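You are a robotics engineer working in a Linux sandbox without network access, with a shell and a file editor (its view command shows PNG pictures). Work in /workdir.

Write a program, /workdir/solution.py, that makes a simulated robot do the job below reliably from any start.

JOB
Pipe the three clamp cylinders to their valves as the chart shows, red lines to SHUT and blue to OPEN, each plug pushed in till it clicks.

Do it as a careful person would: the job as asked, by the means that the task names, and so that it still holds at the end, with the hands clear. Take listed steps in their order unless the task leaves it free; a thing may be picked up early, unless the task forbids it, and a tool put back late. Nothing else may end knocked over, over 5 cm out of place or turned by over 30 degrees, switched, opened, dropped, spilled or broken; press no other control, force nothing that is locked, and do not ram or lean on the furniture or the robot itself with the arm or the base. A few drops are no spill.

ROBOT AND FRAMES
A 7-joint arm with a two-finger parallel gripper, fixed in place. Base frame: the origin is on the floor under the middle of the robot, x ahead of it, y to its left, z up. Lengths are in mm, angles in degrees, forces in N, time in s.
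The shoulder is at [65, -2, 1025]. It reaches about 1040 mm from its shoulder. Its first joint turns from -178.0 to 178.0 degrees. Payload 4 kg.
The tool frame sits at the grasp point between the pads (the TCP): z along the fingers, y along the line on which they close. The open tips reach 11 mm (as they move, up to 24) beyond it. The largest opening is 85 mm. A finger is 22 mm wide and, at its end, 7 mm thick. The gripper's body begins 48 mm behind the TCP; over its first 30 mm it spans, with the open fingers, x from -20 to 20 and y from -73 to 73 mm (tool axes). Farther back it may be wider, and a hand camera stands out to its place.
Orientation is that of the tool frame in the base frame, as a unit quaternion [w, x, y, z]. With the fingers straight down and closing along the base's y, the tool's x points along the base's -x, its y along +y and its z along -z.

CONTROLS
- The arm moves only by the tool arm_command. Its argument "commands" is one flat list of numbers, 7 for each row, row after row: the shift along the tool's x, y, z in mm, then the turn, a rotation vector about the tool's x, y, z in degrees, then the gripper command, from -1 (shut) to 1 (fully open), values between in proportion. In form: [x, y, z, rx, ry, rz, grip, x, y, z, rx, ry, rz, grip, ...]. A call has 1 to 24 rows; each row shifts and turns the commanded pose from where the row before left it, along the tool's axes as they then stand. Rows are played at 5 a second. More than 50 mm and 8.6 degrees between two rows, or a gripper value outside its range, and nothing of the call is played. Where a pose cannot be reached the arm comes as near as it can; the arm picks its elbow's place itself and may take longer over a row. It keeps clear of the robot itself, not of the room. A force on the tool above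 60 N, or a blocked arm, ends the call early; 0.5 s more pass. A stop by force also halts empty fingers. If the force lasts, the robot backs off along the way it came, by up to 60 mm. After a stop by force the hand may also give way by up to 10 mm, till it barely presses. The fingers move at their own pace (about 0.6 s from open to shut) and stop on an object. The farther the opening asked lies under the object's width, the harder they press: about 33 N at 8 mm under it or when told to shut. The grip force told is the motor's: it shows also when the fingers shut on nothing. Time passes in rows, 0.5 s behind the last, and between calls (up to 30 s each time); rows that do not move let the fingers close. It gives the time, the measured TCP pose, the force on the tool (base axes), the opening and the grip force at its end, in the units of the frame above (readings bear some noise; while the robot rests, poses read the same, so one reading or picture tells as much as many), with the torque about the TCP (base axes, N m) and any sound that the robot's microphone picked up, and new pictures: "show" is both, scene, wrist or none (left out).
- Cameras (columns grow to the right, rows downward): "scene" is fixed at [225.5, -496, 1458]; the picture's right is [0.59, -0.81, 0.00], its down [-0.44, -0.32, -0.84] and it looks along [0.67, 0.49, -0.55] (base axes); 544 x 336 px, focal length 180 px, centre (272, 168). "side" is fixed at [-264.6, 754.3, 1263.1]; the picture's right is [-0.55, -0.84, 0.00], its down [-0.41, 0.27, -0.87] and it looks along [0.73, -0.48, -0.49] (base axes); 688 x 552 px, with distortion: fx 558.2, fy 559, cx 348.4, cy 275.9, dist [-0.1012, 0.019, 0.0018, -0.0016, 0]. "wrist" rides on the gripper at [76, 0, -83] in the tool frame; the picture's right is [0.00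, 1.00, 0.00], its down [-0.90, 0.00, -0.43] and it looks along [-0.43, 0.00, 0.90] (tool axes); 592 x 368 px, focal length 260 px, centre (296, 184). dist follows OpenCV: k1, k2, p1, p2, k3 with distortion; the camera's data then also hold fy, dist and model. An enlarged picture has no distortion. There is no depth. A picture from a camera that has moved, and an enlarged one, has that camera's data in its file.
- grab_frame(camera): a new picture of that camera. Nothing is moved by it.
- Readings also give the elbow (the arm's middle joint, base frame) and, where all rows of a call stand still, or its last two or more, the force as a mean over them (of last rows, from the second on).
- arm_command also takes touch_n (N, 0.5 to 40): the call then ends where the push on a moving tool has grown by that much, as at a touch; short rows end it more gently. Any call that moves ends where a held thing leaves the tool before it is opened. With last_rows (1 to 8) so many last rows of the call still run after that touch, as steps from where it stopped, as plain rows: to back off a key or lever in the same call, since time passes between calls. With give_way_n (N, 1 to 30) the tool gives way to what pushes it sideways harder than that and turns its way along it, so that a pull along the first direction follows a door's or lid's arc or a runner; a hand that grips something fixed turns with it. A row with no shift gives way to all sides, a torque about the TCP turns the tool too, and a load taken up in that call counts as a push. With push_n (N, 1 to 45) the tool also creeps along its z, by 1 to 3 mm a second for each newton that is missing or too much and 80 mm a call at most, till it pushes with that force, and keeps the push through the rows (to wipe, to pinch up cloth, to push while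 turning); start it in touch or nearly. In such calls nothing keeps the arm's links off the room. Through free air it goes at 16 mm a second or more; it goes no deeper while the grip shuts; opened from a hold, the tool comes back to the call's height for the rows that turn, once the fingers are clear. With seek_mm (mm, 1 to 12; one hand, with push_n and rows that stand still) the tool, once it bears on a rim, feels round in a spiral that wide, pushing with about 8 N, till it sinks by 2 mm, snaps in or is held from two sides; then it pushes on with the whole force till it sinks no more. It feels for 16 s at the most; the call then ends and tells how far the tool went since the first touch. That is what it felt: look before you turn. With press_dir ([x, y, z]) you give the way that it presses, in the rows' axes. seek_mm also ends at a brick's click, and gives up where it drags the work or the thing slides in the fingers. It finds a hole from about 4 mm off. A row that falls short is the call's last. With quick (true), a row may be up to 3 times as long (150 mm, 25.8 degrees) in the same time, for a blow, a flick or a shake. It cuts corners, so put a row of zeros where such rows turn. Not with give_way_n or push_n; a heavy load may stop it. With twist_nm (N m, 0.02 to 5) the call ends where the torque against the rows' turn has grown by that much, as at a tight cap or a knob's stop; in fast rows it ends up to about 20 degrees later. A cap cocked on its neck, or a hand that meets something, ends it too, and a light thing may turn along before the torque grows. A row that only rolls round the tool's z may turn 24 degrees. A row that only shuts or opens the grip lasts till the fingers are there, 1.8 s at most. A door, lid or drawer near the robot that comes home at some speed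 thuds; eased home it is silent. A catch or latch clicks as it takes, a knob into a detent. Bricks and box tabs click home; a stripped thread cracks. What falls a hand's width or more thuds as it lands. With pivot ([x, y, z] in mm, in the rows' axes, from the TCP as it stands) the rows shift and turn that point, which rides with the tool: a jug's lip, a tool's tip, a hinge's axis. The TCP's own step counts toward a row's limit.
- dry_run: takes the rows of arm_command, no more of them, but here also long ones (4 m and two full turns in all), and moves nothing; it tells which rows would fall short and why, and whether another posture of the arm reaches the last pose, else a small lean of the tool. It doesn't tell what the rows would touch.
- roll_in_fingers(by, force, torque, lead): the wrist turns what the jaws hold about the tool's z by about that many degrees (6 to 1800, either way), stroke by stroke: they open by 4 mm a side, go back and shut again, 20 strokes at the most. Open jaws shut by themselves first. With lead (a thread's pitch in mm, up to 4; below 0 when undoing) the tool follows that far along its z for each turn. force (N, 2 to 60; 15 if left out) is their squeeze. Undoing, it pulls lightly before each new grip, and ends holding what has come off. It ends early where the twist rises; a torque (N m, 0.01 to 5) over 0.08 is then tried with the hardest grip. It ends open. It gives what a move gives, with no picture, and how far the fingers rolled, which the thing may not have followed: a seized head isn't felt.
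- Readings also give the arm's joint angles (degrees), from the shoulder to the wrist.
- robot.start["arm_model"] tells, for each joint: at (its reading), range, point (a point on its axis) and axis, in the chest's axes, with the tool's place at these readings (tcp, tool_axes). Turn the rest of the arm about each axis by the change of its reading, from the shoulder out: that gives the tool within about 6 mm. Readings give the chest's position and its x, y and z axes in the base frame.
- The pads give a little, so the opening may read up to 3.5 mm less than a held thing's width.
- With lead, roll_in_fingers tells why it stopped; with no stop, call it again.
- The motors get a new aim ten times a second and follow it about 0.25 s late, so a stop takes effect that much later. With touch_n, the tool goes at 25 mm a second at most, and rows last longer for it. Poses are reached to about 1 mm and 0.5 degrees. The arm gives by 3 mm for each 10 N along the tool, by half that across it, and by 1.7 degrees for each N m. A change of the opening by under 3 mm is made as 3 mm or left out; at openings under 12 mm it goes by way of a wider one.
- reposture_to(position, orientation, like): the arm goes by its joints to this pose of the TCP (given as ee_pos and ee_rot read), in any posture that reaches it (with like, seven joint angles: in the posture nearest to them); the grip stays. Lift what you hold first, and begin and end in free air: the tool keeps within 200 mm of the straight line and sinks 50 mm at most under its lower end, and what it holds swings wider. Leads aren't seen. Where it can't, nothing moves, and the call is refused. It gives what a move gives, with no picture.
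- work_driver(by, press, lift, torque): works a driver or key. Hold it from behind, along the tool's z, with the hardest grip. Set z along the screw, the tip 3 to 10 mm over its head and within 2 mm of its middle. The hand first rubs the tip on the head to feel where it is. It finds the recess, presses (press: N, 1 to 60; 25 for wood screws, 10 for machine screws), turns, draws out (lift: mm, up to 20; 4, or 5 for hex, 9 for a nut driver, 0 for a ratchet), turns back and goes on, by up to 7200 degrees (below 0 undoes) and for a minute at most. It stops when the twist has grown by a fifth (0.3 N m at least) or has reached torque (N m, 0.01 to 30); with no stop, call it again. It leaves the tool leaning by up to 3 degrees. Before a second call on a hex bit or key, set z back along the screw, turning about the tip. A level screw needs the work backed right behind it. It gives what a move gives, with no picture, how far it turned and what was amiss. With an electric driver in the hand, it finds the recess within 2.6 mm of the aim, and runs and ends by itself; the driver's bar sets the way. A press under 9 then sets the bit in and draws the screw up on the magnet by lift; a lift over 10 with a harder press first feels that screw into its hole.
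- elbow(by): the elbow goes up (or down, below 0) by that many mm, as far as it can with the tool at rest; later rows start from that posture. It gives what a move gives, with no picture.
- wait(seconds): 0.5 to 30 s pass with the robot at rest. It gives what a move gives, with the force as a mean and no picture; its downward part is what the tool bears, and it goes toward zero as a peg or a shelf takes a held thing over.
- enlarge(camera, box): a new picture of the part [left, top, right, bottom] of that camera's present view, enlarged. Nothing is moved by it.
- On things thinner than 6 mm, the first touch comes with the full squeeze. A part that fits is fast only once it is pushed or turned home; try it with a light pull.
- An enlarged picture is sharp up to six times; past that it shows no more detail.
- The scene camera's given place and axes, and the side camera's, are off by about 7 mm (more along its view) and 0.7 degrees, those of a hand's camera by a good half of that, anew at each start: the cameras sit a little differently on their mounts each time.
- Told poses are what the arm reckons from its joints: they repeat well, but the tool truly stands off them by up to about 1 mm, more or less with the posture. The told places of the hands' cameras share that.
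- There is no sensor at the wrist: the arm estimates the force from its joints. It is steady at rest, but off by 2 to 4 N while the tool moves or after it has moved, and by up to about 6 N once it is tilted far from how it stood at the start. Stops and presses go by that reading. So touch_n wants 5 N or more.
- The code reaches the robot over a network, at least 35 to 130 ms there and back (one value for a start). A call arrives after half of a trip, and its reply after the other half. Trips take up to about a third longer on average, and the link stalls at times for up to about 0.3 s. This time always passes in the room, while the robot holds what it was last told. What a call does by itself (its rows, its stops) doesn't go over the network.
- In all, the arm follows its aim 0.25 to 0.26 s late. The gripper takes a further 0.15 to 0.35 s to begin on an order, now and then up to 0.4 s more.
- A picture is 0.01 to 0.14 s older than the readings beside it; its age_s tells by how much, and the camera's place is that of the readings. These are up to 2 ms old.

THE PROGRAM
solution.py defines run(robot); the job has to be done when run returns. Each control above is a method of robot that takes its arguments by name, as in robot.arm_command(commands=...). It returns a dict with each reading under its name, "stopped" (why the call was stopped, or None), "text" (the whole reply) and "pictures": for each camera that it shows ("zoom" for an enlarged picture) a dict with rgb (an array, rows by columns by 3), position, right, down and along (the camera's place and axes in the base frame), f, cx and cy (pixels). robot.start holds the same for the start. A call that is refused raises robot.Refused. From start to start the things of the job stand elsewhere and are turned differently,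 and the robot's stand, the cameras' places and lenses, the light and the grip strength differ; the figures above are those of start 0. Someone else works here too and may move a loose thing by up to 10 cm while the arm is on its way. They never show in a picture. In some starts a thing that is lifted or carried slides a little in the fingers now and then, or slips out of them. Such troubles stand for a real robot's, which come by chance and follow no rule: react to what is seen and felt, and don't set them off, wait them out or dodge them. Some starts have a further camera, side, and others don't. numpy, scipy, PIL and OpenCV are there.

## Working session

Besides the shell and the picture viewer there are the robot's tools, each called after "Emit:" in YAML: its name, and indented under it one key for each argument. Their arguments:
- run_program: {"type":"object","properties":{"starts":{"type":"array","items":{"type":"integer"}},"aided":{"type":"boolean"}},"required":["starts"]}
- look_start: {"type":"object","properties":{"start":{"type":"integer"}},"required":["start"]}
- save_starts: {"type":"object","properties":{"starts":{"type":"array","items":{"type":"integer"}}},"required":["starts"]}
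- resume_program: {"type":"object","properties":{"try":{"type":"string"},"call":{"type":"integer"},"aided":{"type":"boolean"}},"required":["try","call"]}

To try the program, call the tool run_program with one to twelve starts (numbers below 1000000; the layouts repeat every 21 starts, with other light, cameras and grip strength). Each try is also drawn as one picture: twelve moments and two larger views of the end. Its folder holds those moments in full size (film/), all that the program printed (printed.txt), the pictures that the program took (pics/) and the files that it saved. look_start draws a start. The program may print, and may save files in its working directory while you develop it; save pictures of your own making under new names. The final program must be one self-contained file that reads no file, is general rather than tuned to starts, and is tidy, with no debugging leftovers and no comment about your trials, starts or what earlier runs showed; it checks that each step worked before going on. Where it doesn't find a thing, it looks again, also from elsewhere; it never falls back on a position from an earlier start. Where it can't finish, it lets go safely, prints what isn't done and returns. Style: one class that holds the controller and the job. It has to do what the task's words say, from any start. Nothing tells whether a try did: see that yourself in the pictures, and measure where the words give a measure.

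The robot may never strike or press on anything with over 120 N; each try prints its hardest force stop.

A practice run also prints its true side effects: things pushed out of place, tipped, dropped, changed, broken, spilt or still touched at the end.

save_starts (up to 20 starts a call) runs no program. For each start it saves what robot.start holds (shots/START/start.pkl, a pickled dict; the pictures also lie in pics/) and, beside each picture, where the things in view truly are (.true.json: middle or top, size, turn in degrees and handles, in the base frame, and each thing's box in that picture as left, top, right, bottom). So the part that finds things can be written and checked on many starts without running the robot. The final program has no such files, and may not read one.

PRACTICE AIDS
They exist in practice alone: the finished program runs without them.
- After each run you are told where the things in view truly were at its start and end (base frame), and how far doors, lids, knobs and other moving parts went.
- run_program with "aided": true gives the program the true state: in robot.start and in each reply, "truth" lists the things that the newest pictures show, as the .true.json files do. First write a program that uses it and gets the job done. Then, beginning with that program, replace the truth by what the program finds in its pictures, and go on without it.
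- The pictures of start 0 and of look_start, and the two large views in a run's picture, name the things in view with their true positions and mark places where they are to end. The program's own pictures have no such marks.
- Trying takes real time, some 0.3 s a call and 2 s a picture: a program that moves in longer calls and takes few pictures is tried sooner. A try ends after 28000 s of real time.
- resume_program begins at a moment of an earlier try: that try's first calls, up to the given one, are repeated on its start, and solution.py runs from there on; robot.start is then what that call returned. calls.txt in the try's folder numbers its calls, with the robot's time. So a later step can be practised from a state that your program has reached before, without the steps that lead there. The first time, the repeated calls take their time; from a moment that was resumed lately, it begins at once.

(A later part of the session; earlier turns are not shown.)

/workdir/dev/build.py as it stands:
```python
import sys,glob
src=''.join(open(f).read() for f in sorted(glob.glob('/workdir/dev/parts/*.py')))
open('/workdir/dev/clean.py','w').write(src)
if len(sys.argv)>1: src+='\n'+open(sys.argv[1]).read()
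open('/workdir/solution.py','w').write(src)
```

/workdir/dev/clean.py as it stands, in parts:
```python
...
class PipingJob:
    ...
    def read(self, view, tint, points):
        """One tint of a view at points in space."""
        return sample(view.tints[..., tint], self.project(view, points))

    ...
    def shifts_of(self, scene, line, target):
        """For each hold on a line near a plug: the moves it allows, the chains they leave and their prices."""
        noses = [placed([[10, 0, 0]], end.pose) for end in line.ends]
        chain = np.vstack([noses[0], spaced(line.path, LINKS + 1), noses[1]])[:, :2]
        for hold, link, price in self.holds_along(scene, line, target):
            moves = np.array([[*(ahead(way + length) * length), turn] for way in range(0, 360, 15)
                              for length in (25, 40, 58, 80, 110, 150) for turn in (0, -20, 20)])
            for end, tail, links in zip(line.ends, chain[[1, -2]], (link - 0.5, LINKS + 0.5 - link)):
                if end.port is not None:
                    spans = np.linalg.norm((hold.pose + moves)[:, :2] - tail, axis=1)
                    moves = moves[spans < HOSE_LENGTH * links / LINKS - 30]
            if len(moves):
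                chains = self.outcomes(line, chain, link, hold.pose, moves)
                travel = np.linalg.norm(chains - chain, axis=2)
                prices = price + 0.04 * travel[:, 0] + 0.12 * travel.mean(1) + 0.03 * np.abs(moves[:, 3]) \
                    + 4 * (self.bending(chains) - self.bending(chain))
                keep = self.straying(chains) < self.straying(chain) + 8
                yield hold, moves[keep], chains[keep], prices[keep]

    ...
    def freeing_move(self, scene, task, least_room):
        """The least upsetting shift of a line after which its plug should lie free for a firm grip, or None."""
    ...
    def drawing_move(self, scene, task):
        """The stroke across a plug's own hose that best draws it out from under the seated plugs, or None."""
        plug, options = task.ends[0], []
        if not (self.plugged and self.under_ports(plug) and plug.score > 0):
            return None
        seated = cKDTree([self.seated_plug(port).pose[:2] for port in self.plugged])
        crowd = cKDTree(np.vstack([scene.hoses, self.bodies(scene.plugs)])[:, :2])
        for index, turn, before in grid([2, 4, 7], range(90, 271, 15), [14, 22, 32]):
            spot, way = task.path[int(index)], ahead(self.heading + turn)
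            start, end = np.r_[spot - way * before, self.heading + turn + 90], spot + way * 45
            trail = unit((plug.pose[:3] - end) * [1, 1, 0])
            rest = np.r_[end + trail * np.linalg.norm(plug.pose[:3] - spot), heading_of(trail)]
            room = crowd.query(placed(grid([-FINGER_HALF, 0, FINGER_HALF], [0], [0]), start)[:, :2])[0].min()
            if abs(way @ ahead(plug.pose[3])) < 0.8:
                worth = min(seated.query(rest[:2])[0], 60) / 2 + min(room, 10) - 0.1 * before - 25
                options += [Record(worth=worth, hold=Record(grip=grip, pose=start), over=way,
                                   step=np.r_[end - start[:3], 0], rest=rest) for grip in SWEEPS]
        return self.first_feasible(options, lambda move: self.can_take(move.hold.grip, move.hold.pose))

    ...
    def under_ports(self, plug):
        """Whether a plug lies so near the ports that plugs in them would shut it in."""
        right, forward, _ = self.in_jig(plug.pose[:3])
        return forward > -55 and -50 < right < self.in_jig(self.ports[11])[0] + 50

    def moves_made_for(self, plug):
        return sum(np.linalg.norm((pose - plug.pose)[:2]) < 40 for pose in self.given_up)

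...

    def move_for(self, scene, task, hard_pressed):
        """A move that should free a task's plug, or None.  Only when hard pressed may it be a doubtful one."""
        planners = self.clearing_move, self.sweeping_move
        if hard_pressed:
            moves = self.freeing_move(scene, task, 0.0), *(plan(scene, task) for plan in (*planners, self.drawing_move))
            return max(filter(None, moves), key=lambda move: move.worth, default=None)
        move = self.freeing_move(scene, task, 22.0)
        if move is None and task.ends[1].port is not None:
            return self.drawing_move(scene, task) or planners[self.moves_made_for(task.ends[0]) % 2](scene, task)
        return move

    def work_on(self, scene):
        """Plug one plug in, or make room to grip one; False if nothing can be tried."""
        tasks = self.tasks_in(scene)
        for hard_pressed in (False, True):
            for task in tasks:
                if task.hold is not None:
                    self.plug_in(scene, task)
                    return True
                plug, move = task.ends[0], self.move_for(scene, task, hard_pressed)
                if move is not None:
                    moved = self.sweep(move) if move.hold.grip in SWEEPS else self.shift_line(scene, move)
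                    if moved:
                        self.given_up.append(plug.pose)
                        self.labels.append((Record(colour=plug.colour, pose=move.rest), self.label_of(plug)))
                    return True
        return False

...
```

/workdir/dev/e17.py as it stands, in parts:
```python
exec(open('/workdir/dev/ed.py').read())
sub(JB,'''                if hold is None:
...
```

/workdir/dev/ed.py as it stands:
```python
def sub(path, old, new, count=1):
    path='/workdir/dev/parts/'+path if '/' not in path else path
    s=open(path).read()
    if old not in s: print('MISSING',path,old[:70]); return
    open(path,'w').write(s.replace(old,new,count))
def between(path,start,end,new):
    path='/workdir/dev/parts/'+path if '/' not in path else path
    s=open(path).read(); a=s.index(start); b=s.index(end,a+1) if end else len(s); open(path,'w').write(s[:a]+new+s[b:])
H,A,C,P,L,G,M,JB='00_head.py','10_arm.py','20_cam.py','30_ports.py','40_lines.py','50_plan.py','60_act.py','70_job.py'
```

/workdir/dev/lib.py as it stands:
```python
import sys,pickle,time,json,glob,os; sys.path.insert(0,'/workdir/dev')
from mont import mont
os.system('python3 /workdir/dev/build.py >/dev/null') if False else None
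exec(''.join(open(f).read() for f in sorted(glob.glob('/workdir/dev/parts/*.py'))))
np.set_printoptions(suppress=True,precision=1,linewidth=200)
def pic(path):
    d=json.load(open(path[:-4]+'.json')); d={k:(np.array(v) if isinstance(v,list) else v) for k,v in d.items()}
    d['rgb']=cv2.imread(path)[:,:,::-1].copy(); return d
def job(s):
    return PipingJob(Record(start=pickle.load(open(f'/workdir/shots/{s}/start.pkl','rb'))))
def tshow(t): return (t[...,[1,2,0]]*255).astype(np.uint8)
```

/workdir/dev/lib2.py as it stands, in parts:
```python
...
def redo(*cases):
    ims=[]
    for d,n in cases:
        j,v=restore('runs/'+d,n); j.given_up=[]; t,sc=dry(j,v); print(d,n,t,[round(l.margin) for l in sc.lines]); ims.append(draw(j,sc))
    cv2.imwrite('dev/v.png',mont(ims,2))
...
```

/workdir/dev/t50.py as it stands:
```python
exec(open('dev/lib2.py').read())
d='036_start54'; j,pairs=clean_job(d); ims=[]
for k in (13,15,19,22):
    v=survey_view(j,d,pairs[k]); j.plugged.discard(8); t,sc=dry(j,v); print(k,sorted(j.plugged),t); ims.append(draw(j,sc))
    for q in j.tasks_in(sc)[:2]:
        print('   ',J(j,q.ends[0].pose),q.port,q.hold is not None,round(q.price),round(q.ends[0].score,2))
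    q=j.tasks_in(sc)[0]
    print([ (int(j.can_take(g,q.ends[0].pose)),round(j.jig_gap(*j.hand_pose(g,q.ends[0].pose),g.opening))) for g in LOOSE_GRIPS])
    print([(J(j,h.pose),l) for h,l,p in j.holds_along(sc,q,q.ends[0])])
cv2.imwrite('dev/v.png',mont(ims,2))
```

View /workdir/dev/v.png

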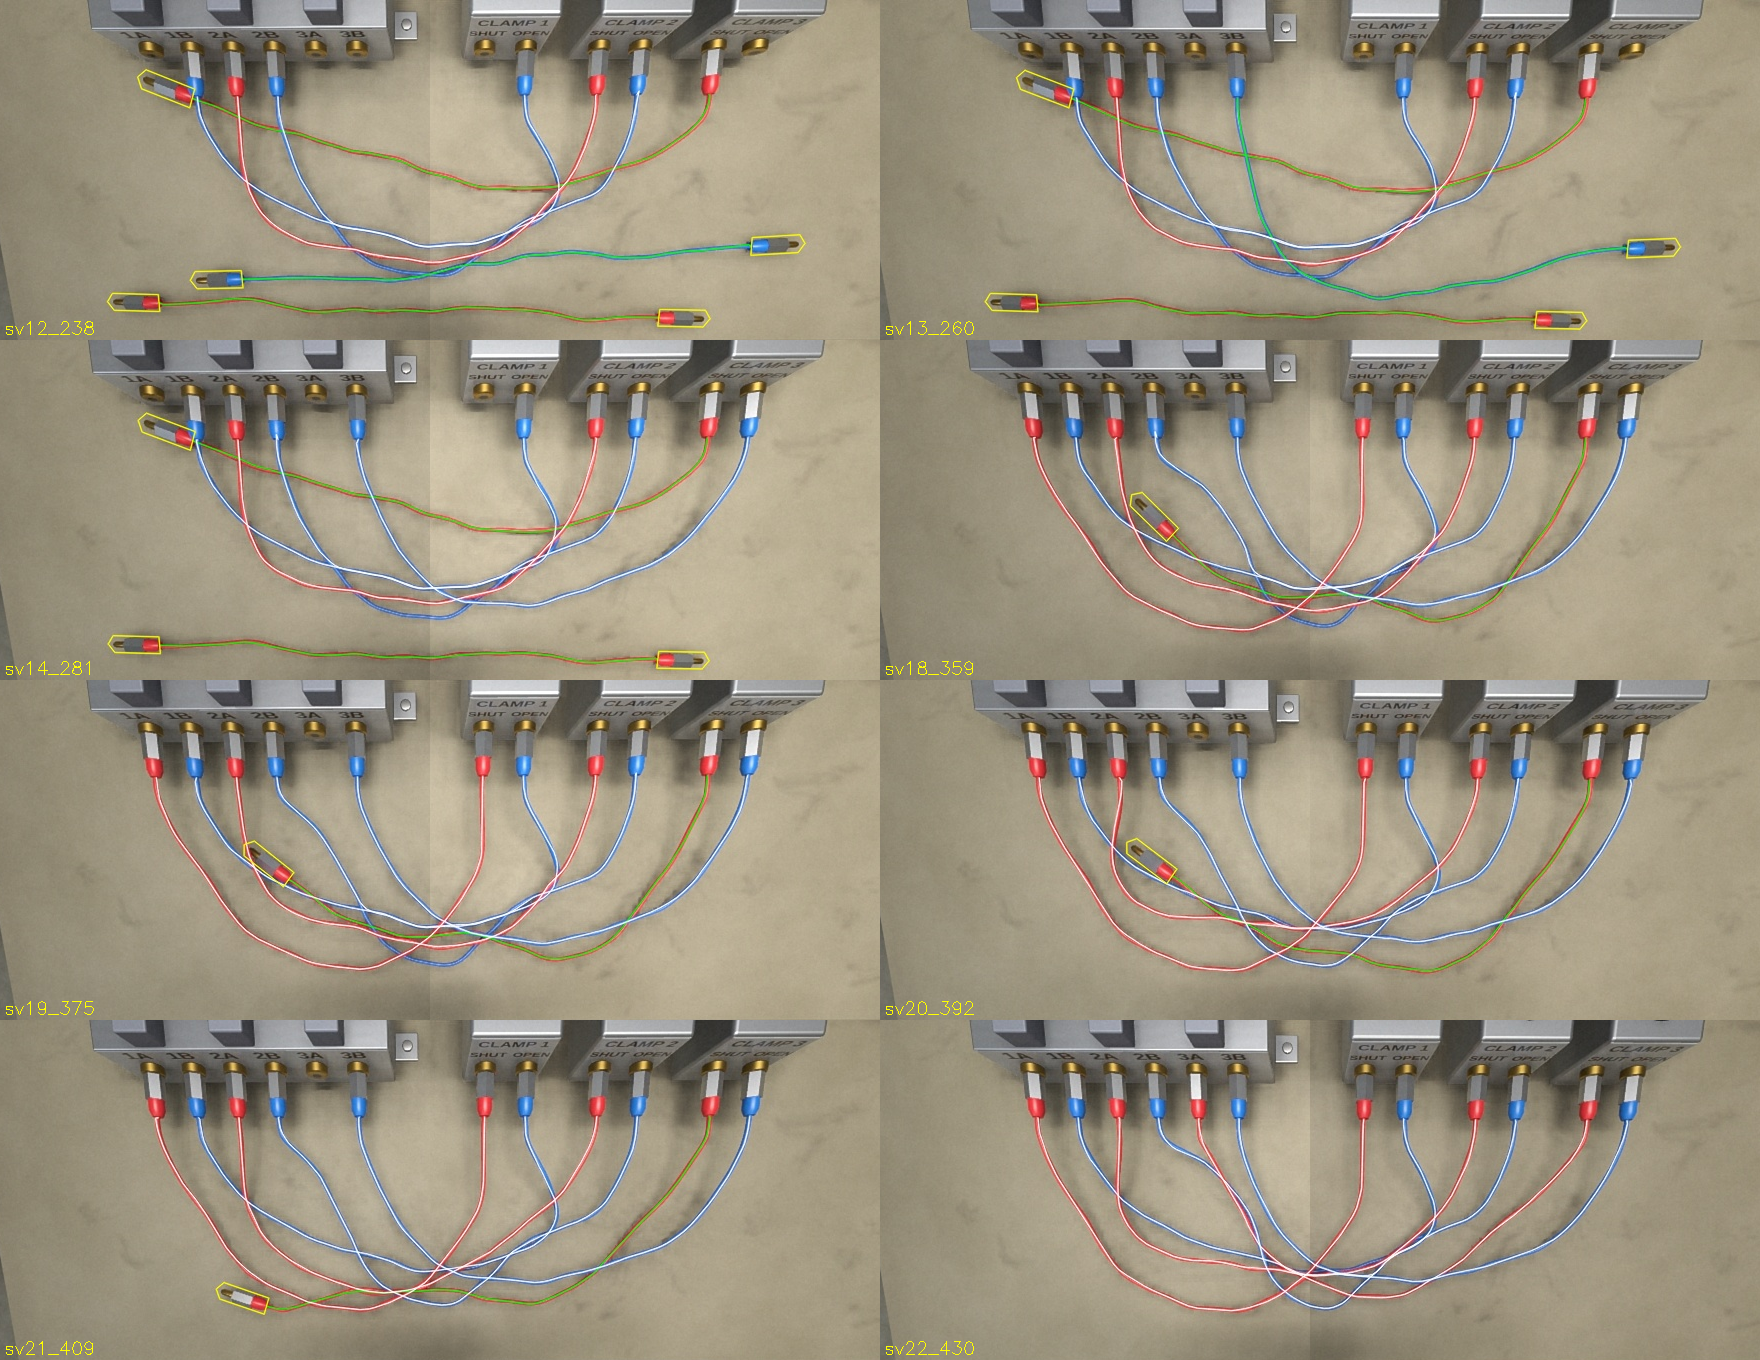

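```bash
cd /workdir && python3 - <<'E'
exec(open('dev/ed.py').read())
sub(G,'(25, 40, 58, 80, 110, 150)','(25, 40, 58, 80, 110, 150, 195)')
between(JB,'    def move_for(self, scene, task, hard_pressed):','    def work_on(self, scene):','''    def move_for(self, scene, task, hard_pressed):
        """A move that should free a task's plug, or None.  Only when hard pressed may it be a doubtful one."""
        (plug, mate), planners = task.ends, (self.clearing_move, self.sweeping_move, self.drawing_move)
        if hard_pressed:
            moves = self.freeing_move(scene, task, 0.0), *(plan(scene, task) for plan in planners)
            return max(filter(None, moves), key=lambda move: move.worth, default=None)
        move = self.freeing_move(scene, task, 22.0)
        if move is not None or mate.port is None:
            return move
        if self.under_ports(plug):
            move = self.freeing_move(scene, task, 0.0) or self.drawing_move(scene, task)
        return move or planners[self.moves_made_for(plug) % 2](scene, task)

''')
sub(G,'if not (self.plugged and self.under_ports(plug) and plug.score > 0):','if not (self.plugged and self.under_ports(plug) and plug.score > 0):')
E
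cat > dev/t56.py <<'E'
exec(open('dev/lib2.py').read())
redo(*[('041_start92',n) for n in (12,13,14,15,16,19)])
E
python3 dev/t56.py; python3 dev/t50.py | grep -v "^\[\|^   "
```

```text
041_start92 12 5 [] m89 ['MOVE by hose[129 -63  71] l0 u0 b0 to [ 298 -161   71] rest [164 -98  63] w4'] 1.8 0.4 [89, 89, 176]
041_start92 13 4 [] m89 ['MOVE by hose[209 -82  78] l0 u0 b0 to [ 347 -220   78] rest [ 150 -103   58] w-4'] 1.7 0.4 [89, 89, 175]
041_start92 14 3 [] m89 ['MOVE by hose[235 -92  68] l0 u0 b0 to [ 373 -230   68] rest [153 -95  59] w-0'] 1.8 0.4 [89, 89]
041_start92 15 2 [] m68 ['MOVE by hose[236 -92  70] l0 u0 b0 to [ 373 -230   70] rest [152 -95  59] w0'] 1.7 0.4 [68, 68]
041_start92 16 1 [] m168 ['MOVE by hose[231 -91  70] l0 u0 b0 to [ 369 -228   70] rest [151 -93  59] w4'] 1.7 0.3 [168]
041_start92 19 1 [] m166 ['MOVE by hose[ 108 -156   66] l0 u0 b0 to [  76 -133   66] rest [  84 -106   51] w31'] 1.7 0.2 [166]
13 [2, 3, 9] 9 [] m18 ['SWEEP from [403 -70 -15] u180 to [468 -88 -15] w1'] 1.8 0.4
15 [2, 3, 9, 11] 8 [] m41 ['SWEEP from [406 -61 -45] u180 to [ 453 -109  -45] w4'] 1.9 0.4
19 [0, 1, 2, 3, 5, 7, 9, 11] 4 [] m26 ['SWEEP from [403 -66 -15] u180 to [468 -84 -15] w1'] 1.9 0.4
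22 [0, 1, 2, 3, 4, 5, 6, 7, 9, 10, 11] 1 [] m174 ['SWEEP from [410 -61 -15] u180 to [474 -79 -15] w-2'] 1.8 0.3
```

```bash
cd /workdir && python3 dev/build.py dev/h_full.py
```

```text
(no output)
```

Emit:
run_program:
  starts: [66,67,69,70,72,73,75,76,78,79,80,81]

```text
start 66: the program ran to its end; ended at 763 s after 421 calls; force stops 0; side effects: none; picture: runs/042_start66/film.png
truly, at the start (base frame, mm): red air line middle [415.0, 181.0, 743.0]; red air plug middle [216.0, 385.0, 747.0], turned 44.0 degrees; red air plug middle [613.0, -23.0, 747.0], turned 44.0 degrees; red air line middle [399.0, 314.0, 743.0]; red air plug middle [195.0, 513.0, 747.0], turned 46.0 degrees; red air plug middle [604.0, 115.0, 747.0], turned 46.0 degrees; red air line middle [503.0, 338.0, 743.0]; red air plug middle [305.0, 543.0, 747.0], turned 44.0 degrees; red air plug middle [700.0, 133.0, 747.0], turned 44.0 degrees; blue air line middle [488.0, 182.0, 743.0]; blue air plug middle [284.0, 381.0, 747.0], turned 46.0 degrees; blue air plug middle [692.0, -16.0, 747.0], turned 46.0 degrees; blue air line middle [570.0, 208.0, 743.0]; blue air plug middle [361.0, 402.0, 747.0], turned 47.0 degrees; blue air plug middle [780.0, 15.0, 747.0], turned 47.0 degrees; blue air line middle [628.0, 276.0, 743.0]
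truly, at the end (base frame, mm): red air line middle [482.0, 260.0, 757.0]; red air plug middle [452.0, 470.0, 780.0], turned -45.0 degrees; red air plug middle [678.0, 244.0, 780.0], turned 135.0 degrees; red air line middle [539.0, 209.0, 758.0]; red air plug middle [503.0, 419.0, 780.0], turned -45.0 degrees; red air plug middle [749.0, 173.0, 780.0], turned 135.0 degrees; red air line middle [421.0, 334.0, 756.0]; red air plug middle [401.0, 521.0, 780.0], turned -45.0 degrees; red air plug middle [607.0, 315.0, 780.0], turned 135.0 degrees; blue air line middle [565.0, 185.0, 755.0]; blue air plug middle [528.0, 394.0, 780.0], turned -45.0 degrees; blue air plug middle [774.0, 148.0, 780.0], turned -54.0 degrees; blue air line middle [458.0, 288.0, 754.0]; blue air plug middle [426.0, 496.0, 780.0], turned -45.0 degrees; blue air plug middle [633.0, 289.0, 780.0], turned 135.0 degrees; blue air line middle [529.0, 246.0, 755.0]
l14/0 f P0 f P6 l! lu! l14/0 f P3 l14/0 f P9 f P1 f P7 f P8 f P2 f P11 l f P5 l f P10 f P4

start 67: the program ran to its end; ended at 756 s after 411 calls; force stops 0; side effects: none; picture: runs/042_start67/film.png
truly, at the start (base frame, mm): red air line middle [445.0, 153.0, 743.0]; red air plug middle [246.0, 357.0, 747.0], turned 44.0 degrees; red air plug middle [643.0, -52.0, 747.0], turned 44.0 degrees; red air line middle [439.0, 316.0, 743.0]; red air plug middle [255.0, 533.0, 747.0], turned 40.0 degrees; red air plug middle [623.0, 99.0, 747.0], turned 39.0 degrees; red air line middle [561.0, 251.0, 743.0]; red air plug middle [359.0, 451.0, 747.0], turned 45.0 degrees; red air plug middle [764.0, 50.0, 747.0], turned 45.0 degrees; blue air line middle [519.0, 114.0, 743.0]; blue air plug middle [331.0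, 328.0, 747.0], turned 41.0 degrees; blue air plug middle [708.0, -99.0, 747.0], turned 41.0 degrees; blue air line middle [467.0, 240.0, 743.0]; blue air plug middle [242.0, 415.0, 747.0], turned 52.0 degrees; blue air plug middle [692.0, 65.0, 747.0], turned 52.0 degrees; blue air line middle [623.0, 269.0, 743.0]
truly, at the end (base frame, mm): red air line middle [574.0, 175.0, 759.0]; red air plug middle [538.0, 384.0, 780.0], turned -45.0 degrees; red air plug middle [784.0, 138.0, 780.0], turned 135.0 degrees; red air line middle [458.0, 291.0, 756.0]; red air plug middle [436.0, 486.0, 780.0], turned -45.0 degrees; red air plug middle [643.0, 279.0, 780.0], turned 135.0 degrees; red air line middle [510.0, 233.0, 756.0]; red air plug middle [487.0, 435.0, 780.0], turned -45.0 degrees; red air plug middle [713.0, 209.0, 780.0], turned 135.0 degrees; blue air line middle [600.0, 151.0, 757.0]; blue air plug middle [564.0, 358.0, 780.0], turned -45.0 degrees; blue air plug middle [810.0, 112.0, 780.0], turned 135.0 degrees; blue air line middle [525.0, 222.0, 756.0]; blue air plug middle [513.0, 409.0, 780.0], turned -45.0 degrees; blue air plug middle [739.0, 183.0, 780.0], turned 137.0 degrees; blue air line middle [484.0, 257.0, 755.0]
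l14/0! l14/0u! l21/0 l14/0 f P1 f P7 f P8 f P2 f P0 l f P6 f P9 f P3 f P5 f P11 f P4 f P10

start 69: the program ran to its end; ended at 739 s after 403 calls; force stops 0; side effects: none; picture: runs/042_start69/film.png
truly, at the start (base frame, mm): red air line middle [393.0, 175.0, 743.0]; red air plug middle [197.0, 382.0, 747.0], turned 43.0 degrees; red air plug middle [589.0, -32.0, 747.0], turned 43.0 degrees; red air line middle [420.0, 292.0, 743.0]; red air plug middle [250.0, 514.0, 747.0], turned 36.0 degrees; red air plug middle [581.0, 62.0, 747.0], turned 40.0 degrees; red air line middle [514.0, 288.0, 744.0]; red air plug middle [301.0, 476.0, 747.0], turned 49.0 degrees; red air plug middle [727.0, 102.0, 747.0], turned 42.0 degrees; blue air line middle [498.0, 116.0, 743.0]; blue air plug middle [297.0, 318.0, 747.0], turned 45.0 degrees; blue air plug middle [699.0, -85.0, 747.0], turned 45.0 degrees; blue air line middle [553.0, 177.0, 744.0]; blue air plug middle [338.0, 355.0, 747.0], turned 54.0 degrees; blue air plug middle [752.0, -22.0, 747.0], turned 47.0 degrees; blue air line middle [572.0, 252.0, 743.0]
truly, at the end (base frame, mm): red air line middle [529.0, 154.0, 761.0]; red air plug middle [503.0, 349.0, 780.0], turned -45.0 degrees; red air plug middle [749.0, 103.0, 780.0], turned 135.0 degrees; red air line middle [433.0, 248.0, 757.0]; red air plug middle [401.0, 450.0, 780.0], turned -45.0 degrees; red air plug middle [607.0, 244.0, 780.0], turned 16.0 degrees; red air line middle [467.0, 221.0, 757.0]; red air plug middle [452.0, 400.0, 780.0], turned -45.0 degrees; red air plug middle [678.0, 173.0, 780.0], turned 135.0 degrees; blue air line middle [565.0, 114.0, 759.0]; blue air plug middle [528.0, 323.0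, 780.0], turned -45.0 degrees; blue air plug middle [774.0, 77.0, 780.0], turned 135.0 degrees; blue air line middle [501.0, 177.0, 756.0]; blue air plug middle [477.0, 374.0, 780.0], turned -45.0 degrees; blue air plug middle [704.0, 148.0, 780.0], turned -57.0 degrees; blue air line middle [465.0, 218.0, 756.0]
l21/0 ? p f P1 f P7 f P9 f P3 f P8 l f P2 f P0 l f P6 f P4 f P10 f P11 f P5

start 70: the program ran to its end; ended at 894 s after 492 calls; force stops 0; side effects: none; picture: runs/042_start70/film.png
truly, at the start (base frame, mm): red air line middle [432.0, 187.0, 743.0]; red air plug middle [232.0, 390.0, 747.0], turned 45.0 degrees; red air plug middle [632.0, -16.0, 747.0], turned 45.0 degrees; red air line middle [474.0, 266.0, 743.0]; red air plug middle [285.0, 479.0, 747.0], turned 42.0 degrees; red air plug middle [664.0, 54.0, 747.0], turned 42.0 degrees; red air line middle [528.0, 319.0, 744.0]; red air plug middle [337.0, 527.0, 747.0], turned 41.0 degrees; red air plug middle [711.0, 103.0, 747.0], turned 52.0 degrees; blue air line middle [536.0, 136.0, 743.0]; blue air plug middle [334.0, 336.0, 747.0], turned 45.0 degrees; blue air plug middle [739.0, -64.0, 747.0], turned 45.0 degrees; blue air line middle [653.0, 190.0, 743.0]; blue air plug middle [424.0, 354.0, 747.0], turned 47.0 degrees; blue air plug middle [884.0, 25.0, 747.0], turned 55.0 degrees; blue air line middle [630.0, 281.0, 743.0]
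truly, at the end (base frame, mm): red air line middle [575.0, 176.0, 757.0]; red air plug middle [538.0, 384.0, 780.0], turned -45.0 degrees; red air plug middle [784.0, 138.0, 780.0], turned 136.0 degrees; red air line middle [505.0, 242.0, 755.0]; red air plug middle [487.0, 435.0, 780.0], turned -45.0 degrees; red air plug middle [713.0, 209.0, 780.0], turned 135.0 degrees; red air line middle [473.0, 281.0, 757.0]; red air plug middle [436.0, 486.0, 780.0], turned -45.0 degrees; red air plug middle [643.0, 279.0, 780.0], turned 135.0 degrees; blue air line middle [602.0, 148.0, 757.0]; blue air plug middle [564.0, 359.0, 780.0], turned -45.0 degrees; blue air plug middle [810.0, 112.0, 780.0], turned 135.0 degrees; blue air line middle [489.0, 261.0, 754.0]; blue air plug middle [462.0, 460.0, 780.0], turned -92.0 degrees; blue air plug middle [668.0, 254.0, 780.0], turned 135.0 degrees; blue air line middle [530.0, 225.0, 756.0]
l21/0! l21/0u! l27/0 ? f! ? f! ? f P0 f P6 ? l ? l f P1 l l l f P7 l21/0 f P8 f P2 f P9 l f P3 f <slip> f P4 f P10 f P11 f P5

start 72: the program ran to its end; ended at 714 s after 377 calls; force stops 0; side effects: none; picture: runs/042_start72/film.png
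truly, at the start (base frame, mm): red air line middle [201.0, -335.0, 743.0]; red air plug middle [404.0, -134.0, 747.0], turned -45.0 degrees; red air plug middle [-1.0, -536.0, 747.0], turned -45.0 degrees; red air line middle [277.0, -353.0, 743.0]; red air plug middle [469.0, -142.0, 747.0], turned -42.0 degrees; red air plug middle [86.0, -564.0, 747.0], turned -42.0 degrees; red air line middle [397.0, -380.0, 744.0]; red air plug middle [559.0, -152.0, 747.0], turned -36.0 degrees; red air plug middle [234.0, -595.0, 747.0], turned -59.0 degrees; blue air line middle [188.0, -415.0, 743.0]; blue air plug middle [364.0, -192.0, 747.0], turned -38.0 degrees; blue air plug middle [-4.0, -625.0, 747.0], turned -45.0 degrees; blue air line middle [245.0, -461.0, 743.0]; blue air plug middle [444.0, -258.0, 747.0], turned -44.0 degrees; blue air plug middle [46.0, -665.0, 747.0], turned -44.0 degrees; blue air line middle [270.0, -521.0, 743.0]
truly, at the end (base frame, mm): red air line middle [225.0, -458.0, 762.0]; red air plug middle [419.0, -432.0, 780.0], turned -135.0 degrees; red air plug middle [173.0, -678.0, 780.0], turned 45.0 degrees; red air line middle [308.0, -371.0, 758.0]; red air plug middle [521.0, -330.0, 780.0], turned -135.0 degrees; red air plug middle [315.0, -537.0, 780.0], turned 44.0 degrees; red air line middle [277.0, -402.0, 754.0]; red air plug middle [470.0, -381.0, 780.0], turned -135.0 degrees; red air plug middle [244.0, -607.0, 780.0], turned 45.0 degrees; blue air line middle [188.0, -492.0, 760.0]; blue air plug middle [394.0, -458.0, 780.0], turned -135.0 degrees; blue air plug middle [148.0, -704.0, 780.0], turned 45.0 degrees; blue air line middle [252.0, -426.0, 756.0]; blue air plug middle [445.0, -407.0, 780.0], turned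 -135.0 degrees; blue air plug middle [218.0, -633.0, 780.0], turned 45.0 degrees; blue air line middle [291.0, -391.0, 756.0]
l21/0 l-13 l14/0 f P1 f P7 f P8 f P2 f P9 f P3 f P0 f P6 f P4 f P10 f P5 f P11

start 73: the program ran to its end; ended at 775 s after 404 calls; force stops 0; side effects: none; picture: runs/042_start73/film.png
truly, at the start (base frame, mm): red air line middle [405.0, 63.0, 743.0]; red air plug middle [201.0, 261.0, 747.0], turned 46.0 degrees; red air plug middle [610.0, -136.0, 747.0], turned 46.0 degrees; red air line middle [411.0, 192.0, 743.0]; red air plug middle [214.0, 398.0, 747.0], turned 44.0 degrees; red air plug middle [610.0, -13.0, 747.0], turned 44.0 degrees; red air line middle [443.0, 287.0, 743.0]; red air plug middle [271.0, 513.0, 747.0], turned 39.0 degrees; red air plug middle [612.0, 60.0, 747.0], turned 37.0 degrees; blue air line middle [479.0, 43.0, 743.0]; blue air plug middle [274.0, 241.0, 747.0], turned 46.0 degrees; blue air plug middle [685.0, -153.0, 747.0], turned 46.0 degrees; blue air line middle [436.0, 119.0, 743.0]; blue air plug middle [220.0, 304.0, 747.0], turned 50.0 degrees; blue air plug middle [653.0, -66.0, 747.0], turned 50.0 degrees; blue air line middle [491.0, 247.0, 744.0]
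truly, at the end (base frame, mm): red air line middle [379.0, 214.0, 758.0]; red air plug middle [366.0, 415.0, 780.0], turned -45.0 degrees; red air plug middle [572.0, 209.0, 780.0], turned 135.0 degrees; red air line middle [497.0, 118.0, 756.0]; red air plug middle [467.0, 313.0, 780.0], turned -45.0 degrees; red air plug middle [713.0, 67.0, 780.0], turned 135.0 degrees; red air line middle [441.0, 169.0, 756.0]; red air plug middle [416.0, 364.0, 780.0], turned -45.0 degrees; red air plug middle [643.0, 138.0, 780.0], turned 135.0 degrees; blue air line middle [530.0, 79.0, 758.0]; blue air plug middle [493.0, 288.0, 780.0], turned -46.0 degrees; blue air plug middle [739.0, 42.0, 780.0], turned 135.0 degrees; blue air line middle [468.0, 135.0, 757.0]; blue air plug middle [442.0, 339.0, 780.0], turned -45.0 degrees; blue air plug middle [668.0, 112.0, 780.0], turned 135.0 degrees; blue air line middle [432.0, 181.0, 757.0]
l21/0 f! f P1 f P7 f P8 l f P2 f P9 f P3 f P10 f P4 f P11 f P5 f P6 l l f P0

start 75: the program ran to its end; ended at 751 s after 405 calls; force stops 0; side effects: none; picture: runs/042_start75/film.png
truly, at the start (base frame, mm): red air line middle [407.0, 215.0, 743.0]; red air plug middle [207.0, 418.0, 747.0], turned 45.0 degrees; red air plug middle [607.0, 11.0, 747.0], turned 45.0 degrees; red air line middle [464.0, 280.0, 743.0]; red air plug middle [256.0, 474.0, 747.0], turned 56.0 degrees; red air plug middle [659.0, 72.0, 747.0], turned 43.0 degrees; red air line middle [501.0, 388.0, 743.0]; red air plug middle [291.0, 581.0, 747.0], turned 52.0 degrees; red air plug middle [709.0, 193.0, 747.0], turned 47.0 degrees; blue air line middle [515.0, 169.0, 743.0]; blue air plug middle [307.0, 364.0, 747.0],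 turned 47.0 degrees; blue air plug middle [724.0, -25.0, 747.0], turned 47.0 degrees; blue air line middle [538.0, 243.0, 743.0]; blue air plug middle [309.0, 407.0, 747.0], turned 69.0 degrees; blue air plug middle [750.0, 53.0, 747.0], turned 48.0 degrees; blue air line middle [541.0, 322.0, 743.0]
truly, at the end (base frame, mm): red air line middle [413.0, 322.0, 757.0]; red air plug middle [401.0, 521.0, 780.0], turned -46.0 degrees; red air plug middle [607.0, 315.0, 780.0], turned 135.0 degrees; red air line middle [479.0, 266.0, 756.0]; red air plug middle [452.0, 470.0, 780.0], turned -45.0 degrees; red air plug middle [678.0, 244.0, 780.0], turned 135.0 degrees; red air line middle [538.0, 214.0, 755.0]; red air plug middle [503.0, 419.0, 780.0], turned -45.0 degrees; red air plug middle [749.0, 173.0, 780.0], turned 136.0 degrees; blue air line middle [448.0, 293.0, 758.0]; blue air plug middle [426.0, 496.0, 780.0], turned -45.0 degrees; blue air plug middle [633.0, 289.0, 780.0], turned 135.0 degrees; blue air line middle [558.0, 199.0, 756.0]; blue air plug middle [528.0, 394.0, 780.0], turned -45.0 degrees; blue air plug middle [774.0, 148.0, 780.0], turned 135.0 degrees; blue air line middle [517.0, 236.0, 755.0]
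l21/0 p l14/0 f P10 f P4 f P3 ? C l+17! ? C l+17 f P9 f P2 f P8 f P11 f P5 f P7 f P1 f P6 f P0

start 76: the program ran to its end; ended at 758 s after 398 calls; force stops 0; side effects: none; picture: runs/042_start76/film.png
truly, at the start (base frame, mm): red air line middle [434.0, 108.0, 743.0]; red air plug middle [241.0, 318.0, 747.0], turned 43.0 degrees; red air plug middle [626.0, -102.0, 747.0], turned 43.0 degrees; red air line middle [482.0, 179.0, 743.0]; red air plug middle [288.0, 388.0, 747.0], turned 43.0 degrees; red air plug middle [679.0, -27.0, 747.0], turned 43.0 degrees; red air line middle [511.0, 284.0, 743.0]; red air plug middle [341.0, 493.0, 747.0], turned 65.0 degrees; red air plug middle [677.0, 62.0, 747.0], turned 39.0 degrees; blue air line middle [552.0, 36.0, 743.0]; blue air plug middle [351.0, 238.0, 747.0], turned 45.0 degrees; blue air plug middle [754.0, -165.0, 747.0], turned 45.0 degrees; blue air line middle [545.0, 127.0, 743.0]; blue air plug middle [350.0, 334.0, 747.0], turned 44.0 degrees; blue air plug middle [740.0, -81.0, 747.0], turned 43.0 degrees; blue air line middle [578.0, 240.0, 744.0]
truly, at the end (base frame, mm): red air line middle [449.0, 215.0, 758.0]; red air plug middle [436.0, 415.0, 780.0], turned -45.0 degrees; red air plug middle [643.0, 209.0, 780.0], turned 135.0 degrees; red air line middle [568.0, 113.0, 757.0]; red air plug middle [538.0, 313.0, 780.0], turned -45.0 degrees; red air plug middle [784.0, 67.0, 780.0], turned 135.0 degrees; red air line middle [502.0, 181.0, 756.0]; red air plug middle [487.0, 364.0, 780.0], turned -45.0 degrees; red air plug middle [713.0, 138.0, 780.0], turned -45.0 degrees; blue air line middle [600.0, 79.0, 757.0]; blue air plug middle [564.0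, 288.0, 780.0], turned -45.0 degrees; blue air plug middle [810.0, 42.0, 780.0], turned 135.0 degrees; blue air line middle [538.0, 138.0, 757.0]; blue air plug middle [513.0, 339.0, 780.0], turned -45.0 degrees; blue air plug middle [739.0, 112.0, 780.0], turned 135.0 degrees; blue air line middle [496.0, 186.0, 757.0]
l14/0 f <slip> f P2 f P8 f P1 f P7 f P9 l f P3 f P10 f P4 f P11 l <slip> l f P5 f P6 f P0

start 78: the program ran to its end; ended at 884 s after 475 calls; force stops 0; side effects: none; picture: runs/042_start78/film.png
truly, at the start (base frame, mm): red air line middle [480.0, -41.0, 743.0]; red air plug middle [473.0, 244.0, 747.0], turned 2.0 degrees; red air plug middle [488.0, -326.0, 747.0], turned 2.0 degrees; red air line middle [565.0, -64.0, 743.0]; red air plug middle [558.0, 221.0, 747.0], turned 1.0 degrees; red air plug middle [572.0, -349.0, 747.0], turned 1.0 degrees; red air line middle [615.0, -35.0, 743.0]; red air plug middle [608.0, 249.0, 747.0], turned 1.0 degrees; red air plug middle [610.0, -320.0, 747.0], turned -2.0 degrees; blue air line middle [519.0, -184.0, 743.0]; blue air plug middle [534.0, 101.0, 747.0], turned -3.0 degrees; blue air plug middle [505.0, -468.0, 747.0], turned -3.0 degrees; blue air line middle [602.0, -213.0, 743.0]; blue air plug middle [590.0, 72.0, 747.0], turned 3.0 degrees; blue air plug middle [616.0, -497.0, 747.0], turned 4.0 degrees; blue air line middle [659.0, -124.0, 743.0]
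truly, at the end (base frame, mm): red air line middle [578.0, -179.0, 759.0]; red air plug middle [702.0, -9.0, 780.0], turned -90.0 degrees; red air plug middle [702.0, -357.0, 780.0], turned 92.0 degrees; red air line middle [577.0, -33.0, 756.0]; red air plug middle [702.0, 135.0, 780.0], turned -90.0 degrees; red air plug middle [702.0, -157.0, 780.0], turned -89.0 degrees; red air line middle [597.0, -104.0, 757.0]; red air plug middle [702.0, 63.0, 780.0], turned -90.0 degrees; red air plug middle [702.0, -257.0, 780.0], turned -90.0 degrees; blue air line middle [572.0, -47.0, 756.0]; blue air plug middle [702.0, 99.0, 780.0], turned -90.0 degrees; blue air plug middle [702.0, -193.0, 780.0], turned 90.0 degrees; blue air line middle [582.0, -213.0, 755.0]; blue air plug middle [702.0, -45.0, 780.0], turned -90.0 degrees; blue air plug middle [702.0, -393.0, 780.0], turned 91.0 degrees; blue air line middle [578.0, -146.0, 759.0]
l14/0 l21/0 f P3 l f P9 f P2 pu l0/20 l+17 f P8 f P11 l l f P5 f P7 l f P1 f P0 f P6 f P4 f P10

start 79: the program ran to its end; ended at 752 s after 388 calls; force stops 0; side effects: none; picture: runs/042_start79/film.png
truly, at the start (base frame, mm): red air line middle [330.0, 153.0, 743.0]; red air plug middle [126.0, 352.0, 747.0], turned 46.0 degrees; red air plug middle [523.0, -56.0, 747.0], turned 39.0 degrees; red air line middle [328.0, 267.0, 743.0]; red air plug middle [135.0, 475.0, 747.0], turned 43.0 degrees; red air plug middle [527.0, 66.0, 747.0], turned 44.0 degrees; red air line middle [441.0, 284.0, 743.0]; red air plug middle [223.0, 469.0, 747.0], turned 50.0 degrees; red air plug middle [659.0, 101.0, 747.0], turned 50.0 degrees; blue air line middle [396.0, 114.0, 743.0]; blue air plug middle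 [200.0, 321.0, 747.0], turned 43.0 degrees; blue air plug middle [591.0, -94.0, 747.0], turned 37.0 degrees; blue air line middle [484.0, 156.0, 744.0]; blue air plug middle [332.0, 393.0, 747.0], turned 26.0 degrees; blue air plug middle [682.0, -45.0, 747.0], turned 46.0 degrees; blue air line middle [442.0, 220.0, 743.0]
truly, at the end (base frame, mm): red air line middle [468.0, 139.0, 760.0]; red air plug middle [432.0, 349.0, 780.0], turned -45.0 degrees; red air plug middle [678.0, 102.0, 780.0], turned 135.0 degrees; red air line middle [344.0, 255.0, 757.0]; red air plug middle [330.0, 450.0, 780.0], turned -45.0 degrees; red air plug middle [537.0, 244.0, 780.0], turned 135.0 degrees; red air line middle [402.0, 203.0, 756.0]; red air plug middle [381.0, 399.0, 780.0], turned -44.0 degrees; red air plug middle [607.0, 173.0, 780.0], turned 135.0 degrees; blue air line middle [494.0, 117.0, 758.0]; blue air plug middle [457.0, 323.0, 780.0], turned -45.0 degrees; blue air plug middle [704.0, 77.0, 780.0], turned 135.0 degrees; blue air line middle [383.0, 221.0, 755.0]; blue air plug middle [356.0, 425.0, 780.0], turned -45.0 degrees; blue air plug middle [562.0, 218.0, 780.0], turned 135.0 degrees; blue air line middle [421.0, 183.0, 756.0]
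l21/0 f P1 f P7 f P8 f P2 f P9 l f P3 f P0 l f P6 f P5 f P11 f P4 f P10

start 80: the program ran to its end; ended at 788 s after 423 calls; force stops 0; side effects: none; picture: runs/042_start80/film.png
truly, at the start (base frame, mm): red air line middle [436.0, 84.0, 743.0]; red air plug middle [233.0, 285.0, 747.0], turned 45.0 degrees; red air plug middle [638.0, -116.0, 747.0], turned 45.0 degrees; red air line middle [460.0, 194.0, 743.0]; red air plug middle [262.0, 399.0, 747.0], turned 44.0 degrees; red air plug middle [659.0, -10.0, 747.0], turned 44.0 degrees; red air line middle [508.0, 251.0, 743.0]; red air plug middle [315.0, 461.0, 747.0], turned 43.0 degrees; red air plug middle [701.0, 41.0, 747.0], turned 43.0 degrees; blue air line middle [555.0, 57.0, 743.0]; blue air plug middle [339.0, 244.0, 747.0], turned 49.0 degrees; blue air plug middle [771.0, -129.0, 747.0], turned 49.0 degrees; blue air line middle [535.0, 148.0, 743.0]; blue air plug middle [335.0, 351.0, 747.0], turned 45.0 degrees; blue air plug middle [736.0, -54.0, 747.0], turned 45.0 degrees; blue air line middle [572.0, 266.0, 743.0]
truly, at the end (base frame, mm): red air line middle [574.0, 105.0, 760.0]; red air plug middle [538.0, 313.0, 780.0], turned -45.0 degrees; red air plug middle [784.0, 67.0, 780.0], turned 135.0 degrees; red air line middle [460.0, 214.0, 755.0]; red air plug middle [436.0, 415.0, 780.0], turned -45.0 degrees; red air plug middle [643.0, 209.0, 780.0], turned 135.0 degrees; red air line middle [502.0, 175.0, 757.0]; red air plug middle [487.0, 364.0, 780.0], turned -45.0 degrees; red air plug middle [713.0, 138.0, 780.0], turned 135.0 degrees; blue air line middle [601.0, 79.0, 757.0]; blue air plug middle [564.0, 288.0, 780.0], turned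 -45.0 degrees; blue air plug middle [810.0, 42.0, 780.0], turned 135.0 degrees; blue air line middle [484.0, 192.0, 755.0]; blue air plug middle [462.0, 390.0, 780.0], turned -45.0 degrees; blue air plug middle [668.0, 183.0, 780.0], turned 135.0 degrees; blue air line middle [529.0, 153.0, 758.0]
l14/0 ? f P2 l l f P8 pu f P3 f P9 l f P1 f P7 f P0 l f P6 f P11 f P5 f P4 f P10

start 81: the program ran to its end; ended at 661 s after 356 calls; force stops 0; side effects: none; picture: runs/042_start81/film.png
truly, at the start (base frame, mm): red air line middle [352.0, 261.0, 743.0]; red air plug middle [146.0, 459.0, 747.0], turned 46.0 degrees; red air plug middle [557.0, 64.0, 747.0], turned 46.0 degrees; red air line middle [401.0, 318.0, 743.0]; red air plug middle [216.0, 534.0, 747.0], turned 41.0 degrees; red air plug middle [591.0, 106.0, 747.0], turned 41.0 degrees; red air line middle [421.0, 388.0, 743.0]; red air plug middle [221.0, 591.0, 747.0], turned 45.0 degrees; red air plug middle [621.0, 185.0, 747.0], turned 45.0 degrees; blue air line middle [448.0, 214.0, 743.0]; blue air plug middle [255.0, 423.0, 747.0], turned 43.0 degrees; blue air plug middle [642.0, 5.0, 747.0], turned 43.0 degrees; blue air line middle [514.0, 255.0, 743.0]; blue air plug middle [329.0, 470.0, 747.0], turned 31.0 degrees; blue air plug middle [723.0, 61.0, 747.0], turned 48.0 degrees; blue air line middle [567.0, 310.0, 743.0]
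truly, at the end (base frame, mm): red air line middle [378.0, 357.0, 758.0]; red air plug middle [366.0, 557.0, 780.0], turned -45.0 degrees; red air plug middle [572.0, 350.0, 780.0], turned 135.0 degrees; red air line middle [495.0, 259.0, 756.0]; red air plug middle [467.0, 455.0, 780.0], turned -45.0 degrees; red air plug middle [713.0, 209.0, 780.0], turned 135.0 degrees; red air line middle [443.0, 306.0, 756.0]; red air plug middle [416.0, 506.0, 780.0], turned -45.0 degrees; red air plug middle [643.0, 279.0, 780.0], turned 135.0 degrees; blue air line middle [530.0, 219.0, 757.0]; blue air plug middle [493.0, 429.0, 780.0], turned -45.0 degrees; blue air plug middle [739.0, 183.0, 780.0], turned 135.0 degrees; blue air line middle [432.0, 324.0, 755.0]; blue air plug middle [391.0, 531.0, 780.0], turned -45.0 degrees; blue air plug middle [598.0, 325.0, 780.0], turned 135.0 degrees; blue air line middle [467.0, 283.0, 755.0]
f P3 l14/0 f P9 f P2 l f P8 f P1 f P7 f P10 f P4 f P11 f P5 f P6 f P0
```

```bash
cd /workdir && python3 dev/build.py && wc solution.py && awk 'length>120' solution.py | head && python3 -m pyflakes solution.py 2>&1 | head; ls; ls dev/parts
```

```text
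 1461 10179 84325 solution.py
python3.13: No module named pyflakes
dev
pics
runs
shots
solution.py
start0
00_head.py
10_arm.py
20_cam.py
30_ports.py
40_lines.py
50_plan.py
60_act.py
70_job.py
```

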